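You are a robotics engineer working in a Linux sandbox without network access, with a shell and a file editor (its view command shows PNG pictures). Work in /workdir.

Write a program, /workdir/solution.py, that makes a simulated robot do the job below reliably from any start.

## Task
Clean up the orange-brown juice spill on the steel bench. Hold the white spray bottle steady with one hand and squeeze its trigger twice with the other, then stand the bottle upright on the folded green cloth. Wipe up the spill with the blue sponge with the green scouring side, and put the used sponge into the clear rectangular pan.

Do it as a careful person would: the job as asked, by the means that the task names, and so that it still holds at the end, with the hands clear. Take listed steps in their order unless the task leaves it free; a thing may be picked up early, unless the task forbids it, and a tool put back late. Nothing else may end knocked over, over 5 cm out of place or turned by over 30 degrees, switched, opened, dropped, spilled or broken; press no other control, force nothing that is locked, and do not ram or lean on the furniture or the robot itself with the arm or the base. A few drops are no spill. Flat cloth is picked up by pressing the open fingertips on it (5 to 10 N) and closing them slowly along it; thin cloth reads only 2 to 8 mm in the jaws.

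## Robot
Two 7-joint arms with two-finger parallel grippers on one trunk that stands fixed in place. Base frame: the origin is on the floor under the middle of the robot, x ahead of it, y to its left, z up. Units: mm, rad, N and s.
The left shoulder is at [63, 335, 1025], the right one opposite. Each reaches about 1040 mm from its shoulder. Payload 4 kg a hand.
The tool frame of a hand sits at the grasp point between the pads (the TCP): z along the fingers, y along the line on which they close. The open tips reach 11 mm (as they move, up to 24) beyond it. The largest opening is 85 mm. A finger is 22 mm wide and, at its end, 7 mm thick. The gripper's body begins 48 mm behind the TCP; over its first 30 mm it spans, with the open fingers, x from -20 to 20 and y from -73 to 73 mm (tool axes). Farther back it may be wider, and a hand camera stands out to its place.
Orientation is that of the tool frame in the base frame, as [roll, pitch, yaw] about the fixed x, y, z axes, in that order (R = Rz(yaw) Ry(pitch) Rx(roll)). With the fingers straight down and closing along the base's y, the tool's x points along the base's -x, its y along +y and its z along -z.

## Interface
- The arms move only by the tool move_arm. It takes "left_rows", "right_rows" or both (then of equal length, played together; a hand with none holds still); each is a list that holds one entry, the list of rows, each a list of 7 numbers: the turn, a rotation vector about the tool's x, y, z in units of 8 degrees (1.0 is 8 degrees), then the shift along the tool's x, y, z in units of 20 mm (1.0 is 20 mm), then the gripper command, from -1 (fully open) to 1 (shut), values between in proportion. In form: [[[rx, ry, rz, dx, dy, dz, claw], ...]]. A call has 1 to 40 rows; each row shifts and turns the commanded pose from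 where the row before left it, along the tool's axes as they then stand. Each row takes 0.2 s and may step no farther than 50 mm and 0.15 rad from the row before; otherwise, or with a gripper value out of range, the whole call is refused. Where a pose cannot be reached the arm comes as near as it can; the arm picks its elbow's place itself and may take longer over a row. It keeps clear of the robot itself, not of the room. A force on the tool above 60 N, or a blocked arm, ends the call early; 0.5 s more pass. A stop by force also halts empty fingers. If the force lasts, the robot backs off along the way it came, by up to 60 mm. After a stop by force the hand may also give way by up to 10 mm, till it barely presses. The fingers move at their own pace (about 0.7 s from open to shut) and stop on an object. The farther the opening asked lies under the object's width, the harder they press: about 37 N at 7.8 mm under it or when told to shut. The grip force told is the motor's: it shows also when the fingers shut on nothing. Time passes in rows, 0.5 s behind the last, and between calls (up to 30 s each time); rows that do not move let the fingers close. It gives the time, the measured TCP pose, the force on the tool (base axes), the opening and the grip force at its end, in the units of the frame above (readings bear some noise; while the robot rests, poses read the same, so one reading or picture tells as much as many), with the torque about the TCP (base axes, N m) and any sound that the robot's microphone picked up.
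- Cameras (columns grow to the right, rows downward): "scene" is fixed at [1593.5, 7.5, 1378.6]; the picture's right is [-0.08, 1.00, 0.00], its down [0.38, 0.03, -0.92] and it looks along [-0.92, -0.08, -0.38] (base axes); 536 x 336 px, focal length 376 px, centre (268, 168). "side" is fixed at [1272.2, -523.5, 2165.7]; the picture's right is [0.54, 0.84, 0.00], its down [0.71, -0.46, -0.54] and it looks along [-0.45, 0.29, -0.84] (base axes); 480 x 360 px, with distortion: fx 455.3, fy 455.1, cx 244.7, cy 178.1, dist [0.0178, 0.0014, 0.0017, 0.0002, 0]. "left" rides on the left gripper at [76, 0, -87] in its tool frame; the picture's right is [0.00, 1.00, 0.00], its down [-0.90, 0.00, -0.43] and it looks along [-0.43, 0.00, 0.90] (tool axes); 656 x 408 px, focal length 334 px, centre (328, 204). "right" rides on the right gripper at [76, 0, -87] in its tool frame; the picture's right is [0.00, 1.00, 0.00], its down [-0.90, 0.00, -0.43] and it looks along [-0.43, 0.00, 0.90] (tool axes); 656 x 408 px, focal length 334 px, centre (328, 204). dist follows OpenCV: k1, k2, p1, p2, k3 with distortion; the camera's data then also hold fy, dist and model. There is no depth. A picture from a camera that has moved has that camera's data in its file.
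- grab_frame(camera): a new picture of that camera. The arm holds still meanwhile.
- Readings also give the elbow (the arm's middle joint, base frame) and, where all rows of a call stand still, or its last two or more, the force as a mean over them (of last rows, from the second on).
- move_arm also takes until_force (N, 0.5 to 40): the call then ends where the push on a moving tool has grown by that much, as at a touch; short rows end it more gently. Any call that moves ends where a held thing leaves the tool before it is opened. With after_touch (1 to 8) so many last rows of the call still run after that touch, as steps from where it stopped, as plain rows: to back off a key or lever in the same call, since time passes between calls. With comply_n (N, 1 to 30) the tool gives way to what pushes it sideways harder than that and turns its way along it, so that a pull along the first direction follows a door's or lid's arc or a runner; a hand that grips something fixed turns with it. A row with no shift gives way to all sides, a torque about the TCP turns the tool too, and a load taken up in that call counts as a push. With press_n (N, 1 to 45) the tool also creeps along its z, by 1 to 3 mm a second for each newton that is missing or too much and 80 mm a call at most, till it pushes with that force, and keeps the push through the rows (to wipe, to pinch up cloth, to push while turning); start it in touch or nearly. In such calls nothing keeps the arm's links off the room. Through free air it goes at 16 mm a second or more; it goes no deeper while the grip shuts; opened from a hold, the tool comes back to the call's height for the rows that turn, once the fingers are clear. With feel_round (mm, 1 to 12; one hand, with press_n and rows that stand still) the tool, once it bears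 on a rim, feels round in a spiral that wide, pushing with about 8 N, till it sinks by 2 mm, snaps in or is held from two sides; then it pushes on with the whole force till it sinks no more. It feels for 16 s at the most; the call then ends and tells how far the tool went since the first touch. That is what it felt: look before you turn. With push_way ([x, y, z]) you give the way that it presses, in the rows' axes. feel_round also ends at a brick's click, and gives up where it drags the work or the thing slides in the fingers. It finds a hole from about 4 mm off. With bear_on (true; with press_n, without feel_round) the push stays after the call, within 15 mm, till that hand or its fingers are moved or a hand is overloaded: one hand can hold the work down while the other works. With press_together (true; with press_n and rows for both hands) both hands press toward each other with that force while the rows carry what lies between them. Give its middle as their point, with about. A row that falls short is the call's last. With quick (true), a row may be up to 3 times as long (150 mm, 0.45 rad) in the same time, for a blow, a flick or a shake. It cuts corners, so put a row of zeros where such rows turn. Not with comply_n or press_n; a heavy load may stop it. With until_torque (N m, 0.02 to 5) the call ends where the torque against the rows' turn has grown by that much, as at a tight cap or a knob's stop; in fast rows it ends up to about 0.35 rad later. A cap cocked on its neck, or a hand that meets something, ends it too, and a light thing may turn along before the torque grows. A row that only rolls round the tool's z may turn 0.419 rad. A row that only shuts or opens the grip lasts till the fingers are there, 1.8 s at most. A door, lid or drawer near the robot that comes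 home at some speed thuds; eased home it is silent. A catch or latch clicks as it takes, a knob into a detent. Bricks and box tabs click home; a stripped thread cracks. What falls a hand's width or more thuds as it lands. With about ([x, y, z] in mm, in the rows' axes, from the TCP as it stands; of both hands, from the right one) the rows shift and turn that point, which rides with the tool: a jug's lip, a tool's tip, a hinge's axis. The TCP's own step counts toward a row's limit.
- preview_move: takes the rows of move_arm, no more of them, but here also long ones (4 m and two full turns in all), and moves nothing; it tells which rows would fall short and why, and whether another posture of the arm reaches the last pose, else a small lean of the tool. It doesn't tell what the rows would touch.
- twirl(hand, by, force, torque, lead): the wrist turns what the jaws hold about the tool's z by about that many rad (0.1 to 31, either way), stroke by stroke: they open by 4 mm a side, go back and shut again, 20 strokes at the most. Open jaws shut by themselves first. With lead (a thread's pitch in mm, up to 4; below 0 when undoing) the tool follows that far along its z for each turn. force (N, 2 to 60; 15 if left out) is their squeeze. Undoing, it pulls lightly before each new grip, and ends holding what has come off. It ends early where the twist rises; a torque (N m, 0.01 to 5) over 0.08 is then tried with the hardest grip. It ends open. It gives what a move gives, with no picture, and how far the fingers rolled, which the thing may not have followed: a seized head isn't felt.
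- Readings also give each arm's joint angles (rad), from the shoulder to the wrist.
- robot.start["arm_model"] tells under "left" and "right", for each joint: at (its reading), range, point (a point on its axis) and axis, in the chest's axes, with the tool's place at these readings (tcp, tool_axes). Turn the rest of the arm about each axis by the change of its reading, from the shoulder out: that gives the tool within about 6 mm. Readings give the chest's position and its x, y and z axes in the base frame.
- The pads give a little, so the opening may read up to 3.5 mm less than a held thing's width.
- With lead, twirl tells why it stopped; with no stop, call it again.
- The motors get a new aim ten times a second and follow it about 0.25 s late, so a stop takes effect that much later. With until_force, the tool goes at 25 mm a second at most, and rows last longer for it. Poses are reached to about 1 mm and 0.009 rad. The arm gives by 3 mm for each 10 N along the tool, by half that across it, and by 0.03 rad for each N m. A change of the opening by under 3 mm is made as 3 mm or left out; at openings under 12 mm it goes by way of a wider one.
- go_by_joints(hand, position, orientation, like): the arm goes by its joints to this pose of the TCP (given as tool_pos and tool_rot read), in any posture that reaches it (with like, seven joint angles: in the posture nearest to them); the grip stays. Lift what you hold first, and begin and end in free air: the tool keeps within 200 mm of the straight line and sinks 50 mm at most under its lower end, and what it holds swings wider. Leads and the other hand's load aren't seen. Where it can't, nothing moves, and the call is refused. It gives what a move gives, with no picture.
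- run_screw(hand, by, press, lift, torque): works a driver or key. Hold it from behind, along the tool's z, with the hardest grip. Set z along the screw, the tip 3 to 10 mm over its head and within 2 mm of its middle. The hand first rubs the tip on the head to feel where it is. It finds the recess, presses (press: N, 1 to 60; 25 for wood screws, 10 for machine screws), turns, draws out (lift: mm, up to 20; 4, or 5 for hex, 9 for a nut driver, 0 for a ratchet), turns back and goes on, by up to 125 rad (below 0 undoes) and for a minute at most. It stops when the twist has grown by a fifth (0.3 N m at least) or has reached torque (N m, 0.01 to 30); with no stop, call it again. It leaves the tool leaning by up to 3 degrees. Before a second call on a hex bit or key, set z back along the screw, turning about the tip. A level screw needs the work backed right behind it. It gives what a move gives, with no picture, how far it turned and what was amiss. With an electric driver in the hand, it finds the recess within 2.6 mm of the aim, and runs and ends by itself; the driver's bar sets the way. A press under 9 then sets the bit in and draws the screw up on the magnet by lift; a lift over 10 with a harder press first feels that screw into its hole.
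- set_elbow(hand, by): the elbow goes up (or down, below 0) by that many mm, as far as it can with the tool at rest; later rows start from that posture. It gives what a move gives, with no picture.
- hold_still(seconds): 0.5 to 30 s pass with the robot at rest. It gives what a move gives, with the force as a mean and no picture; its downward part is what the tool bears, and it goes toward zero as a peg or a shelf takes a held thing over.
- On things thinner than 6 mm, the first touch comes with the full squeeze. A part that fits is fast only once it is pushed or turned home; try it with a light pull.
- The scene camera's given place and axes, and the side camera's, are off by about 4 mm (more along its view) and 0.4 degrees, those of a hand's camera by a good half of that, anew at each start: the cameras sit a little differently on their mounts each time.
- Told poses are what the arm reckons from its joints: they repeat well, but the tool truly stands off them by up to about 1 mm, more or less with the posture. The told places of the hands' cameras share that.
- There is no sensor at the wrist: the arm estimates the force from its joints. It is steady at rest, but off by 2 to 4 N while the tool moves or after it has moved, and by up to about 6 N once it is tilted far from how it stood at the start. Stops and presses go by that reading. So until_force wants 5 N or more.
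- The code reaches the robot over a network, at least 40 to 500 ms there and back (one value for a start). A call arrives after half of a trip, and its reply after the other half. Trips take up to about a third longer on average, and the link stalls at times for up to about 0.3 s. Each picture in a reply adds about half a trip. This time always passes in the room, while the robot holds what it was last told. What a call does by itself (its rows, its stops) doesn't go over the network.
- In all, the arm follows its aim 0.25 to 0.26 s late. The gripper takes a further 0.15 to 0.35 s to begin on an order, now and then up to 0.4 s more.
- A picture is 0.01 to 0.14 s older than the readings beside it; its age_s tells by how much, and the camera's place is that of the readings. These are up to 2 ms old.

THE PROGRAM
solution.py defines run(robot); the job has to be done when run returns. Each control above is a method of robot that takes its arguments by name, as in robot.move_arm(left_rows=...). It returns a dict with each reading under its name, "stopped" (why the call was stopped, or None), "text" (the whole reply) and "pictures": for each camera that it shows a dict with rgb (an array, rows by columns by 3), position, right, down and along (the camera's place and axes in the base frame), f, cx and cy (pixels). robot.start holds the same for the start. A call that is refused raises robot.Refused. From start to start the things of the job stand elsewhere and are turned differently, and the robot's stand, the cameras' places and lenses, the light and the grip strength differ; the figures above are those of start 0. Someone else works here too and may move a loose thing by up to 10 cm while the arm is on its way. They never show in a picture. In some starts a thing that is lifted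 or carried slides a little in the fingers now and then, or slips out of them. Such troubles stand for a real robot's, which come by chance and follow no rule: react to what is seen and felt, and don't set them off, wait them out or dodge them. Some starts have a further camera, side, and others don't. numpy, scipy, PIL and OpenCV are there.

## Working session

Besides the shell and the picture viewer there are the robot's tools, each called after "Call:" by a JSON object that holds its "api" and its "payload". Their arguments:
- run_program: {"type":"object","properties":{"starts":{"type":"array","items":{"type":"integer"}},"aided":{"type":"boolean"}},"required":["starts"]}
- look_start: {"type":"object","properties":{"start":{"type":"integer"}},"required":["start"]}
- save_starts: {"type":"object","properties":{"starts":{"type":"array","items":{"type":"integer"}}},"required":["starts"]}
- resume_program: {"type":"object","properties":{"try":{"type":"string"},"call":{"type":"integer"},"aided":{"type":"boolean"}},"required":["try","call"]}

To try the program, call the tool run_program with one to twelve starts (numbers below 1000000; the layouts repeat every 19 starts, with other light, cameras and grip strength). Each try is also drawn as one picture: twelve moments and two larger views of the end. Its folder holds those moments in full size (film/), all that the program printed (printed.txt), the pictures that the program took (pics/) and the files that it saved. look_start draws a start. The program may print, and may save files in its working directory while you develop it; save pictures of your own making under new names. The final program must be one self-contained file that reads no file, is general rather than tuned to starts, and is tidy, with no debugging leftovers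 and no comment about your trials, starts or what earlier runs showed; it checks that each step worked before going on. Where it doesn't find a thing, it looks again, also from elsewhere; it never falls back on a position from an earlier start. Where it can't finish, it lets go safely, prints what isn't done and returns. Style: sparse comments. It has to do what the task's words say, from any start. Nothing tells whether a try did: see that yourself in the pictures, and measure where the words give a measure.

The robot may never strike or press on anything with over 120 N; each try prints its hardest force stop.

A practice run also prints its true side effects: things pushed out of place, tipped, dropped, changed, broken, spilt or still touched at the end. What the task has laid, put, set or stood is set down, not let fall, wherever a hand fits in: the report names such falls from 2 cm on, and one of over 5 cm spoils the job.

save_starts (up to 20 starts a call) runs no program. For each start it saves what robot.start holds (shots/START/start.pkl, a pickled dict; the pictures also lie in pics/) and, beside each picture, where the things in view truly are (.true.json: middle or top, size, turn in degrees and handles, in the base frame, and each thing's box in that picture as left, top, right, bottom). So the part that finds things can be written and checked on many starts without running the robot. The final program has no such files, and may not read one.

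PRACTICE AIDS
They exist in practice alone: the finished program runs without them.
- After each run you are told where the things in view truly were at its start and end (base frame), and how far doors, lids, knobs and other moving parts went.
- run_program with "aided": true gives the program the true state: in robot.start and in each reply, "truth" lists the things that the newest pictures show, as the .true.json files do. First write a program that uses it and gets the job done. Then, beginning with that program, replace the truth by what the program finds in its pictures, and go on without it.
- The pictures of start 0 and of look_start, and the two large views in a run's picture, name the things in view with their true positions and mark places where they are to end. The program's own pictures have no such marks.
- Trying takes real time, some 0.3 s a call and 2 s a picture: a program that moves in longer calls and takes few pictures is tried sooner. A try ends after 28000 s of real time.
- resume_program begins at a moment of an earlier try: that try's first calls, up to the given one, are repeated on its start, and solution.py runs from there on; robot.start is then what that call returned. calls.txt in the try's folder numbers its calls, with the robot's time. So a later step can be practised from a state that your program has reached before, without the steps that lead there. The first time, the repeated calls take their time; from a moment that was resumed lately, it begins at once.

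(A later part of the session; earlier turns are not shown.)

```bash
cd /workdir && cat src/d_job.py
```

```text
# ---------------------------------------------------------------- the job

SHAPES = {"sponge": SPONGE, "cloth": CLOTH, "pan": PAN}
LEAST_SCORE = {"bottle": 0.28, "cloth": 0.42, "pan": 0.17, "sponge": 0.52}
CARRY = 50                      # a carried thing's height over the bench: it clears the sponge and the cloth
SKIM = 6                        # drawn by its neck, the bottle tips unless the hand bears most of its weight
BEHIND, STEEP, IN_FRONT = tool(-12, 0, 101, 0, 13), tool(-14, 0, 95, 0, 23), yaw(180) @ tool(-12, 0, 95, 0, 12)
NECK = tool(0, 0, 189, 0, -3)           # tips up, so that the collar cannot slide off the fingers
SPONGE_GRIP, SPONGE_FREE = 48, 73       # openings
NECK_LOOSE, NECK_FREE = 44, 48

# The openings to come in and to grip with, and the widths of a good hold.
# Jaws told to shut all the way would shoot the bottle out if it slid.
Jaws = namedtuple("Jaws", "free shut widths")
ON_BODY, ON_NECK, ON_SPONGE = Jaws(85, 48, (54, 60)), Jaws(NECK_FREE, 21, (24, 32)), Jaws(85, SPONGE_GRIP, (0, 85))
Errand = namedtuple("Errand", "grip target lift jaws")

STATIONS = [(650, 280, 1200, 0, 65), (470, 380, 1200, -45, 15), (500, 230, 1250, 0, 35), (600, 480, 1200, 10, 55),
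            (700, 200, 1220, -15, 50)]
POSTS = [(470, 380, 1200), (540, 430, 1220), (600, 340, 1250), (420, 480, 1250)]
ATTEMPTS = 16
FAULTS = (Trouble, ArithmeticError, ValueError, cv2.error)


def heading_of(T):
    """The heading of a tool pose with its camera on top."""
    return bearing(T[:3, 0] + T[:3, 2])


def bottle_approach(arm, grasp):
    """Two poses to look from and the grasp, beginning as far off as the arm comfortably can."""
    ways = [[raised(backed(grasp, first), up), backed(grasp, second), grasp]
            for first, up, second in ((140, 120, 100), (110, 70, 100), (78, 85, 78))]
    return min(enumerate(ways), key=lambda w: 0.5 * w[0] + max(map(arm.chain.strain, w[1][:2])))[1]


def sponge_approach(grasp):
    return [raised(backed(grasp, 70), 70), raised(grasp, 50), grasp]


def sponge_grip(lean, skew=0, cant=0):
    """The tool in the sponge's frame: leaning along it, turned off its length, and leaning sideways."""
    return yaw(skew) @ shift(0, 0, 34 - abs(cant) / 5) @ roll(cant) @ tool(0, 0, 0, 0, 90 - lean)


def swung(A, B):
    """The way from one tool pose to another that turns through the forward headings."""
    middle = shift(*(A[:3, 3] + B[:3, 3]) / 2) @ yaw((heading_of(B) - heading_of(A)) / 2) @ shift(*-A[:3, 3]) @ A
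    return [A, middle, B]


def pinch_way(bottle, height=202):
    """The trigger hand's way to where its fingers lie round the neck and the trigger."""
    pinch = bottle @ tool(11.5, 0, height, 90, 0)
    return [backed(pinch, 170), backed(pinch, 90), pinch]


def lowest_point(bottle):
    """Where the edge of the bottle's base is lowest."""
    down = -bottle[2, :2] * (54, 29)
    return apply(bottle, [*(down * (54, 29) / max(np.linalg.norm(down), 1e-6)), 0])


def righting_way(bottle, turned, lean, cant):
    """The hand's way down to the lying bottle's neck, and round the edge of its base until it hangs upright."""
    edge = shift(*lowest_point(bottle)) @ yaw(bearing(bottle[:3, 2]))
    neck = shift(188, 0, np.linalg.norm((bottle - edge)[:3, 3]))
    grasp = backed(neck @ roll(cant) @ tool(0, 0, 0, 0, 90 + lean), 3 + abs(cant) / 5)
    tilts = np.linspace(math.degrees(math.asin(bottle[2, 2])), 90, 10)
    lifts = np.interp(range(10), (0, 3, 6, 9), (0, 4, 8, CARRY))
    arc = [raised(edge, lifts[k]) @ yaw(turned * ramp(k, 1, 6)) @ pitch(-tilts[k]) @ grasp for k in range(10)]
    return [raised(backed(arc[0], 80), 90), backed(arc[0], 60), *arc]


def cheapest(choices, count):
    return sorted((c for c in choices if np.isfinite(c[0])), key=lambda c: c[0])[:count]


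def best_plan(plans):
    return min(((arm, plan) for arm, plan in plans if plan), key=lambda p: p[1].cost, default=(None, None))


class Job:
    def __init__(self, robot):
        self.link = Link(robot)
        self.left, self.right = self.arms = Arm(self.link, "left"), Arm(self.link, "right")
        self.left.other, self.right.other = self.right, self.left
        self.offsets = {arm: camera_offset(View(robot.start["pictures"][arm.side]), arm.pose, arm.opening)
                        for arm in self.arms}
        self.body_grips = [(0, self.left, BEHIND), (3, self.left, STEEP), (4, self.right, BEHIND),      # with ranks
                           (5, self.right, STEEP), (6, self.right, IN_FRONT), (8, self.left, IN_FRONT)]
        self.seen, self.spill = {}, None
        self.views, self.bottle_views = [], []      # of the last survey; of the bottle where it now stands
        self.squeezes, self.lifted, self.wiped = 0, False, False

    # ------------------------------------------------------------ where things are

    def where(self, name):
        return next((arm.pose @ arm.hold for arm in self.arms if arm.held == name), self.seen.get(name))

    def boxes(self, *but):
        boxes = [box_of(self.where(name), SHAPES[name]) for name in SHAPES if name in self.seen and name not in but]
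        if "bottle" not in self.seen:
            return boxes + [Box(np.eye(4), (540, -200, 0), (1100, 750, BENCH + 290))]
        return boxes + ([] if "bottle" in but else boxes_of_bottle(self.where("bottle")))

    def look(self):
        """Views from the hands; the bottle fills the picture of one that holds it."""
        blinds = [placed(self.where("bottle"), BOTTLE_BALLS)] if "bottle" in self.seen else []
        blinds += [placed(self.where("sponge"), SPONGE_BALLS) for arm in self.arms if arm.held == "sponge"]
        views = []
        for arm in self.arms:
            if arm.held != "bottle":
                picture = self.link.call("grab_frame", camera=arm.side)["pictures"][arm.side]
                other = arm.other.balls()
                hands = np.vstack([arm.balls(), other])
                views.append(View(picture, hands, np.vstack([other, *blinds]), self.offsets[arm]))
        return views

    def find(self, name, views, known, near=None):
        """The thing's pose, anywhere or around an earlier pose, or None."""
        if name == "bottle":
            score, pose = self.find_bottle(views, near)
        elif name == "cloth":
            score, pose = find_cloth(views, near)
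        elif name == "pan":
            score, pose = find_pan(views, near)
        elif "cloth" in known and "pan" in known:
            score, pose = find_sponge(views, known["cloth"], known["pan"], near)
        else:
            return None
        if score < LEAST_SCORE[name]:
            return None
        if near is None or name == "bottle":
            return pose
        alike = [pose @ yaw(angle) for angle in range(0, 360, 90 if name == "cloth" else 180)]
        return min(alike, key=lambda T: gap(T, near)[1])

    def find_bottle(self, views, near):
        """The bottle standing, or else fallen near where it last was: the score and the pose."""
        heights = (0, CLOTH[2]) if self.lifted else (0,)
        if near is None:
            found = [find_standing_bottle(views, height) for height in heights]
        else:
            score, pose = refind_bottle(views, heights, near)
            found = [(score + 0.08 * (max(gap(pose, near)) < 10), pose)]       # in its old place it needs less proof
        if self.seen and best_of(found)[0] < 0.35:
            fallen = find_fallen_bottle(views, self.seen["bottle"])
            if fallen[0] > 0.35:
                found.append(fallen)
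        return best_of(found)

    def survey(self):
        """Finds everything afresh, looking from more places while something is missing."""
        self.views, found = [], {}
        for count, (x, y, z, heading, dip) in enumerate(STATIONS):
            for arm in self.arms:
                arm.go([(0, tool(x, arm.out * y, z, arm.out * heading, dip))], self.boxes())
                if arm.opening > 5:
                    arm.grip(0)
            self.views += self.look()
            if count == 0:
                continue
            for name in LEAST_SCORE:
                for near in (None, self.seen[name]) if self.seen else (None,):
                    pose = found[name] if name in found else self.find(name, self.views, found, near)
                    if pose is not None:
                        found[name] = pose
            if self.spill is None:
                self.spill = find_spill(self.views)
            if "bottle" in found and lies(found["bottle"]):       # it may hide things until it stands again
                found = {**self.seen, **found}
            missing = [name for name in LEAST_SCORE if name not in found] + ["spill"] * (self.spill is None)
            if not missing:
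                self.seen, self.bottle_views = found, list(self.views)
                return
        raise Trouble("could not find the " + " and the ".join(missing))

    def relocate(self, name):
        """Looks at a thing again; tells whether it still lies as it did."""
        before, views = self.seen[name], self.look()
        pose = self.find(name, views, self.seen, before)
        if pose is None:
            raise Trouble(f"the {name} is not where it was")
        if name == "bottle":
            pose = self.merge_bottle_views(views, before, pose)
        self.seen[name] = pose
        distance, angle = gap(pose, before)
        return distance < 16 and angle < 12

    def merge_bottle_views(self, views, before, fresh):
        """The bottle's pose from these views and the earlier ones, unless these alone put it clearly elsewhere."""
        self.bottle_views = self.bottle_views[-6:] + views
        joint = refit_bottle(self.bottle_views, before)[1]
        agreed, alone = (BottleFit(views, T).quality(T) for T in (joint, fresh))
        if max(gap(joint, fresh)) < 8 or agreed > 0.8 * alone:
            return joint
        self.bottle_views = views
        return fresh

    def watch(self, arm, name, posts=()):
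        """Takes a hand out of the way, or to one of the given posts, with its camera on a thing."""
        choices = []
        for cost, post in enumerate([*posts, *((x, arm.out * y, z) for x, y, z in POSTS)]):
            d = self.where(name)[:3, 3] - post
            dip = math.degrees(math.atan2(-d[2], math.hypot(d[0], d[1]))) - 18
            choices.append((cost, tool(*post, bearing(d), dip)))
        arm.go(choices, self.boxes())

    def free_spots(self, name):
        """Places where the thing may be set down: where it is, and bare steel in line with the spill."""
        middle = self.spill.mean(0)
        grid = Grid((middle[0] - 60, middle[0] + 21), (middle[1] + 120, 520), BENCH, 40)
        disc = np.array([[(x, y, 0) for x in range(-60, 61, 12) for y in range(-60, 61, 12) if math.hypot(x, y) < 62]])
        spots = [self.where(name)[:2, 3]]
        for point in grid.points.reshape(-1, 3):
            bare = np.max([v.sample(np.float32(v.plain), point + disc) for v in self.views], 0).mean()
            if bare > 0.93 and clearance(point[None] + 10 * UP, 80, self.boxes(name)) > 0:
                spots.append(point[:2])
        return spots

    # ------------------------------------------------------------ handling

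    def set_down(self, arm, target):
        """Lowers the load toward the tool's target pose until it bears on something; tells whether it does."""
        for _ in range(3):
            stopped = arm.follow([raised(target, -10)], step=4, until_force=8 if arm.held == "bottle" else 5)
            self.check_hold(arm)
            if not stopped or arm.pose[2, 3] < target[2, 3] + 12:
                break
        return bool(stopped)

    def feel_down(self, arm, lowest):
        """Lowers a load that has slid by an unknown way; a second push makes sure of the touch."""
        for _ in range(2):
            arm.follow([raised(lowest, -5)], step=4, until_force=8 if arm.held == "bottle" else 5)

    def check_hold(self, arm):
        """Raises Trouble if the load has left the hand, or has slid so far that the jaws have moved."""
        name, slipped = arm.held, "left the tool" in (self.link.readings["stopped"] or "")
        give = 1.2 if name == "bottle" else 2.5
        if slipped or abs(arm.opening - arm.width) > give or arm.read("grasp_force") < 1.5:
            arm.settle()
        moved = abs(arm.opening - arm.width) > give
        if arm.opening < 20 or arm.read("grasp_force") < 1.5:
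            self.seen[name], arm.held = arm.pose @ arm.hold, None
            raise Trouble(f"the {name} is not in the hand")
        if moved or slipped:
            arm.width = arm.opening
            if name == "bottle" and moved:
                arm.hold = arm.hold @ shift(0, 0, BENCH - lowest_point(self.where(name))[2])
            raise Trouble(f"the {name} has slid in the hand")

    def refit_held_bottle(self, arm):
        """Measures how the bottle sits in the hand with the other hand's camera."""
        views = self.look()
        fit = refit_bottle(views, self.where("bottle"), held_moves(arm.pose))
        if fit[0] < 0.5:
            fit = best_of([fit, find_held_bottle(views, arm.pose, self.where("bottle"))])
        if fit[0] < LEAST_SCORE["bottle"]:
            raise Trouble("the bottle is not to be seen in the hand")
        arm.hold = np.linalg.inv(arm.pose) @ fit[1]

    def routes(self, arm, end):
        """Ways (cost, tool poses) for the load to a tool pose; the bottle goes round the sponge where it can."""
        start, middle, _ = swung(arm.pose, end)
        if arm.held != "bottle":
            return [(0, [middle, end])]
        routes, foot = [], (middle @ arm.hold)[0, 3]
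        for aside in [0] + [x - foot for x in (650, 700, 750, 800)]:
            way = [shift(aside, 0, 0) @ middle, end]
            feet = np.array([(T @ arm.hold - self.seen["sponge"])[:2, 3] for T in in_steps([start, *way], 15, 10)])
            routes.append((abs(aside) / 100 + 4 * ramp(np.linalg.norm(feet, axis=1).min(), 115, 55), way))
        return cheapest(routes, 3)

    def plan_carrying(self, arm, ways):
        """The plan for the best of the ways (cost, tool poses), with a route from here to its beginning, or None."""
        choices = [(cost + detour, route + way[1:], None)
                   for cost, way in ways for detour, route in self.routes(arm, way[0])]
        return arm.plan(choices, self.boxes(arm.held), here=True, heavy=arm.held == "bottle")

    def carry(self, arm, *way):
        step, angle = (8, 2) if arm.held == "bottle" else (16, 3.5)
        try:
            arm.move(*way, step=step, angle=angle)
        finally:
            self.check_hold(arm)

    def let_go(self, arm, opening=85):
        """Opens the hand round a thing that stands, and draws back."""
        name, pose, arm.held = arm.held, arm.pose @ arm.hold, None
        on_cloth = all(np.abs((np.linalg.inv(self.seen["cloth"]) @ pose)[:2, 3]) < CLOTH[:2])
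        self.seen[name] = standing(*pose[:2, 3], bearing(pose[:3, 0]), CLOTH[2] * on_cloth)
< truncated lines 296-526 >
...e(backed(right.pose, 80))
        self.refit_held_bottle(left)
        if self.squeezes < 2:
            raise Trouble("the trigger did not give")

    def upright(self, arm):
        """The tool's pose in which the held bottle stands upright at the carrying height."""
        bottle = self.where("bottle")
        return standing(*bottle[:2, 3], bearing(bottle[:3, 0]), CARRY + 6) @ np.linalg.inv(arm.hold)

    def stand_bottle(self):
        arm = self.left
        self.carry(arm, self.upright(arm))
        for _ in range(4):
            plan = self.plan_carrying(arm, self.stands(np.linalg.inv(arm.hold)))
            if not plan:
                raise Trouble("the cloth is out of reach")
            self.carry(arm, *plan.way[:2])
            x, y = self.seen["cloth"][:2, 3]
            posts = [(x - 150, y - 330, 1220), (x - 200, y - 400, 1220), (500, min(y - 450, 0), 1200)]
            self.watch(self.right, "cloth", posts)
            self.refit_held_bottle(arm)
            if self.relocate("cloth"):
                down = standing(*self.seen["cloth"][:2, 3], bearing(self.where("bottle")[:3, 0]), CLOTH[2])
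                down = down @ np.linalg.inv(arm.hold)
                self.carry(arm, raised(down, CARRY - CLOTH[2] - 8))
                if not self.set_down(arm, down):
                    raise Trouble("the cloth was not felt under the bottle")
                self.let_go(arm)
                self.relocate("bottle")
                self.relocate("cloth")
                self.watch(self.right, "pan")
                self.watch(arm, "sponge")
                self.relocate("pan")
                return
        raise Trouble("the cloth does not keep still")

    def bottle_stands(self):
        foot = np.linalg.inv(self.seen["cloth"]) @ self.seen["bottle"]
        return np.abs(foot[:2, 3]).max() < 35 and foot[2, 2] > 0.98

    def use_bottle(self):
        self.take_bottle()
        if self.squeezes < 2:
            self.spray()
        self.stand_bottle()

    # ------------------------------------------------------------ the sponge

    def wipes(self, wet, grip):
        """Ways (cost, tool poses) to take the sponge round the wet points and inward over them."""
        choices, boxes = [], self.boxes("sponge")
        balls = np.vstack([SPONGE_BALLS, placed(grip, hand_balls(SPONGE_GRIP))])
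        turns = np.radians(np.arange(180, 1261, 30))
        spiral = np.column_stack([np.cos(turns), np.sin(turns)]) * np.minimum(1, np.linspace(2, 0, len(turns)))[:, None]
        for heading in range(-60, 76, 15):
            local = apply(yaw(-heading), np.column_stack([wet, np.zeros(len(wet))]))[:, :2]
            middle, half = (local.max(0) + local.min(0)) / 2, np.maximum(np.ptp(local, axis=0) / 2 - (16, 4), 18)
            way, cramped = [], 0
            for offset in spiral * half:
                for share in np.linspace(1, 0, 6):
                    sponge = standing(0, 0, heading) @ shift(*(middle + share * offset), 0)
                    if clearance(apply(sponge, balls[:, :3]), balls[:, 3], boxes) > 5:
                        break
                way.append(sponge @ grip)
                cramped += (1 - share) / 2
            choices.append((abs(heading - 15) / 60 + cramped + self.right.effort(way[:12], boxes, SPONGE_GRIP), way))
        return cheapest(choices, 10)

    def entries(self, grip):
        """Ways (cost, tool poses) to set the sponge on the pan's floor with room to open the fingers."""
        choices, pan, strain = [], self.seen["pan"], self.right.chain.strain
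        to_pan, outline = np.linalg.inv(pan), hand_outline(SPONGE_FREE)
        corners = np.array([(x, y, 0) for x in (-SPONGE[0], SPONGE[0]) for y in (-SPONGE[1], SPONGE[1])])
        styles = itertools.product(range(-90, 91, 10), range(-20, 11, 5), (0, -8, 8), (0, 6, 12))
        for heading, tilt, cant, ahead in styles:
            sponge = standing(*pan[:2, 3], heading) @ shift(ahead, 0, 0) @ roll(cant) @ pitch(-tilt)
            sponge = raised(sponge, BENCH + 4 - apply(sponge, corners)[:, 2].min())
            down = sponge @ grip
            room = min(room_in_pan(apply(to_pan @ down, outline)), room_in_pan(apply(to_pan @ sponge, corners)) + 10)
            if room > 2:
                over = raised(down, PAN[2] + 20)
                way = [min((shift(-back, 0, 70) @ over for back in (0, 50)), key=strain), over, down]
                cost = 6 * ramp(room, 14, 2) + abs(tilt) / 15 + abs(cant) / 10 + abs(heading) / 120
                choices.append((cost + max(map(strain, way[:2])), way))
        return cheapest(choices, 20)

    def plan_wiping(self):
        choices, boxes = [], self.boxes("sponge")
        for lean in (20, 27, 34):
            hold = sponge_grip(lean)
            wipes, entries = self.wipes(self.spill, hold), self.entries(hold)
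            for (wipe_cost, wipe), (entry_cost, entry) in itertools.product(wipes[:2], entries[:1]):
                for end, skew in itertools.product((0, 180), (0, -8, 8, -15, 15)):
                    way = sponge_approach(self.seen["sponge"] @ sponge_grip(lean, end + skew))
                    cost = wipe_cost + entry_cost + abs(skew) / 10 + self.right.effort(way, boxes)
                    way += swung(raised(way[-1], CARRY), raised(wipe[0], CARRY)) + wipe[:12:2]
                    way += [raised(wipe[10], 150), entry[0]]
                    choices.append((cost, way, Errand(hold, None, CARRY, ON_SPONGE)))
        if not choices:
            raise Trouble("the spill or the pan is out of reach")
        return self.right.plan(choices, boxes, SPONGE_GRIP)

    def plan_fetching(self):
        """An arm and its plan to bring the sponge to where the right hand takes it easily."""
        sponge, boxes = self.seen["sponge"], self.boxes("sponge")
        targets = [standing(*spot, heading) for spot in self.free_spots("sponge") for heading in range(-30, 61, 15)]
        efforts = [self.right.effort(sponge_approach(T @ sponge_grip(20)), boxes) for T in targets]
        targets = cheapest([(effort + gap(T, sponge)[0] / 300, T) for effort, T in zip(efforts, targets)], 40)
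        styles = list(itertools.product((25, 35, 45), (0, 180), (0, -10, 10, -18, 18), (0, -8, 8, -15, 15)))
        plans = []
        for arm in self.arms:
            grips, choices = [], []
            for lean, end, skew, cant in styles:
                grip = sponge_grip(lean, end + skew, cant)
                cost = lean / 30 + abs(skew) / 10 + abs(cant) / 6 + arm.effort(sponge_approach(sponge @ grip), boxes)
                grips.append((cost, grip, sponge_grip(lean)))
            for (cost, grip, hold), (target_cost, target) in itertools.product(cheapest(grips, 5), targets):
                way, back = sponge_approach(sponge @ grip), sponge_approach(target @ hold)[::-1]
                way += swung(raised(way[-1], CARRY), raised(back[0], CARRY)) + back
                cost += target_cost + arm.effort(back, boxes)
                choices.append((cost, way, Errand(hold, target, CARRY, ON_SPONGE)))
            plans.append((arm, arm.plan(choices, boxes, 85)))
        return best_plan(plans)

    def take_sponge(self):
        for _ in range(6):
            arm, plan = self.right, self.plan_wiping()
            if not plan:
                arm, plan = self.plan_fetching()
            if self.run_errand(arm, "sponge", plan):
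                return
        raise Trouble("the sponge could not be taken")

    def wipe(self):
        arm, wet = self.right, self.spill
        for _ in range(5):
            wipes = self.wipes(wet, np.linalg.inv(arm.hold))
            plan = self.plan_carrying(arm, [(cost, [raised(way[0], CARRY), *way]) for cost, way in wipes])
            if not plan:
                raise Trouble("the spill is out of reach")
            self.carry(arm, *plan.way[:2])
            self.set_down(arm, raised(plan.way[2], 6))
            sunk = arm.pose[2, 3] - plan.way[2][2, 3]
            stopped = arm.follow([raised(T, sunk) for T in plan.way[3:]], step=20, press_n=7,
                                 push_way=(-arm.pose[2, :3]).tolist())
            self.check_hold(arm)
            self.carry(arm, raised(arm.pose, CARRY))
            if stopped:
                raise Trouble(f"the wiping was stopped: {stopped}")
            wet = self.traces()
            if not len(wet):
                self.wiped = True
                return
        raise Trouble("some juice is left on the bench")

    def traces(self):
        """What is left of the spill, seen from over its near side."""
        arm = self.right
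        over = standing(*self.spill.mean(0), bearing(self.where("sponge")[:3, 0]), 130)
        self.carry(arm, raised(arm.pose, 80))
        for back in (110, 150):
            self.carry(arm, over @ shift(-back, 0, 0) @ np.linalg.inv(arm.hold))
            traces = find_traces(self.look(), self.spill)
            if traces is not None:
                return traces
        raise Trouble("the wiped place is not to be seen")

    def stow_sponge(self):
        arm = self.right
        for _ in range(4):
            rise = max(0, BENCH + 165 - arm.pose[2, 3])
            entries = [(cost, swung(raised(arm.pose, rise), way[0]) + way[1:], None)
                       for cost, way in self.entries(np.linalg.inv(arm.hold))]
            plan = arm.plan(entries, self.boxes("sponge", "pan"), here=True)
            if not plan:
                raise Trouble("the pan is out of reach")
            self.carry(arm, *plan.way[:3])
            before = self.seen["pan"]
            x, y = before[:2, 3]
            self.watch(self.left, "pan", [(x - 80, y + 360, 1130), (x - 120, y + 450, 1180), (560, y + 550, 1200)])
            if self.relocate("pan"):
                self.leave_in_pan(arm, shift(*(self.seen["pan"] - before)[:3, 3]) @ plan.way[-1])
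                self.watch(arm, "pan")
                self.relocate("pan")
                self.relocate("sponge")
                return
        raise Trouble("the pan does not keep still")

    def leave_in_pan(self, arm, down):
        """Sets the sponge on the pan's floor, and feels over it that it has not come along with the fingers."""
        self.carry(arm, raised(down, PAN[2] + 20))
        for opening in (SPONGE_FREE, 79, 85):
            self.set_down(arm, down)
            if arm.pose[2, 3] > down[2, 3] + 15:
                raise Trouble("the sponge did not reach the pan's floor")
            self.let_go(arm, opening)
            arm.grip(SPONGE_GRIP)
            if arm.read("grasp_force") < 1.5:
                arm.move(raised(down, PAN[2] + 20), step=15)
                return
            arm.held, arm.width = "sponge", arm.opening
        raise Trouble("the sponge clings to the fingers")

    def sponge_stowed(self):
        return np.abs((np.linalg.inv(self.seen["pan"]) @ self.seen["sponge"])[:2, 3]).max() < 45

    def use_sponge(self):
        self.take_sponge()
        if not self.wiped:
            self.wipe()
        self.stow_sponge()

    # ------------------------------------------------------------ the whole

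    def undone(self):
        """The steps that remain: what they are, and what does them."""
        if not self.seen:
            return [("finding the things, and all after it", self.survey)]
        steps = [(self.squeezes >= 2, "squeezing the trigger twice", self.use_bottle),
                 (self.bottle_stands(), "standing the bottle on the cloth", self.use_bottle),
                 (self.wiped, "wiping up the spill", self.use_sponge),
                 (self.sponge_stowed(), "putting the sponge into the pan", self.use_sponge)]
        return [(words, step) for done, words, step in steps if not done]

    def put_aside(self, arm):
        """Leaves the load on the bench, in a free place if it is off the bench."""
        name = arm.held
        with contextlib.suppress(Trouble):
            self.watch(arm.other, name)
            if name == "bottle":
                self.refit_held_bottle(arm)
        thing, grip = self.where(name), np.linalg.inv(arm.hold)
        foot = lowest_point(thing) if name == "bottle" else thing[:3, 3]
        if foot[2] < BENCH + (CLOTH[2] + 10 if name == "bottle" else 8):
            lean = math.acos(min(thing[2, 2], 1))
            level = turned_about(arm.pose, foot, np.cross(thing[:3, 2], UP) / np.sinc(lean / math.pi))
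            arm.follow([level], step=8, angle=3)
            self.feel_down(arm, raised(level, -CARRY))
            self.let_go(arm)
            return
        level = standing(*thing[:2, 3], bearing(thing[:3, 0]), max(CARRY, thing[2, 3] - BENCH))
        if name == "sponge" and clearance(thing[None, :3, 3], 70, [box_of(self.seen["pan"], PAN)]) < 0:
            level[2, 3] = BENCH + PAN[2] + 30
        choices, height = [], level[2, 3] - BENCH
        for spot, turned in itertools.product(self.free_spots(name)[1:], range(-90, 91, 15)):
            target = standing(*spot, bearing(thing[:3, 0]) + turned)
            leaving = [target @ grip, backed(target @ grip, 80)]
            cost = gap(thing, target)[0] / 200 + abs(turned) / 60
            way = swung(level @ grip, raised(target @ grip, height)) + leaving
            choices.append((cost + arm.effort(way[2:], self.boxes(name)), way, target))
        plan = arm.plan(choices, self.boxes(name, "pan"), here=True, heavy=name == "bottle")
        self.carry(arm, level @ grip)
        self.shift_to(arm, plan.note if plan else raised(level, -height), height)

    def withdraw(self, arm):
        """Takes an empty hand back from whatever it is near."""
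        if "pan" in self.seen and clearance(arm.pose[None, :3, 3], 0, [box_of(self.seen["pan"], PAN)]) < 0:
            arm.grip(SPONGE_FREE)
            arm.follow([raised(arm.pose, PAN[2] + 20)], step=15)
        elif arm.pose[2, 3] < BENCH + 300:
            arm.grip(85)
            arm.follow([backed(arm.pose, 90), raised(backed(arm.pose, 110), 70)], step=18)

    def free_hands(self):
        for arm in sorted(self.arms, key=lambda a: a.held is not None):
            if arm.held:
                self.put_aside(arm)
            else:
                self.withdraw(arm)

    def work(self):
        muddled = False
        for _ in range(ATTEMPTS):
            try:
                if muddled:
                    self.free_hands()
                    self.survey()
                    muddled = False
                for _, step in self.undone()[:1]:
                    step()
                if not self.undone():
                    print("The job is done.")
                    return
            except FAULTS as fault:
                print(f"Trouble: {fault}.")
                muddled = True
        self.give_up()

    def give_up(self):
        for _ in range(3):
            with contextlib.suppress(*FAULTS):
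                self.free_hands()
                break
        print(f"Not done: {'; '.join(words for words, _ in self.undone()) or 'the last check'}.")


def run(robot):
    Job(robot).work()
```

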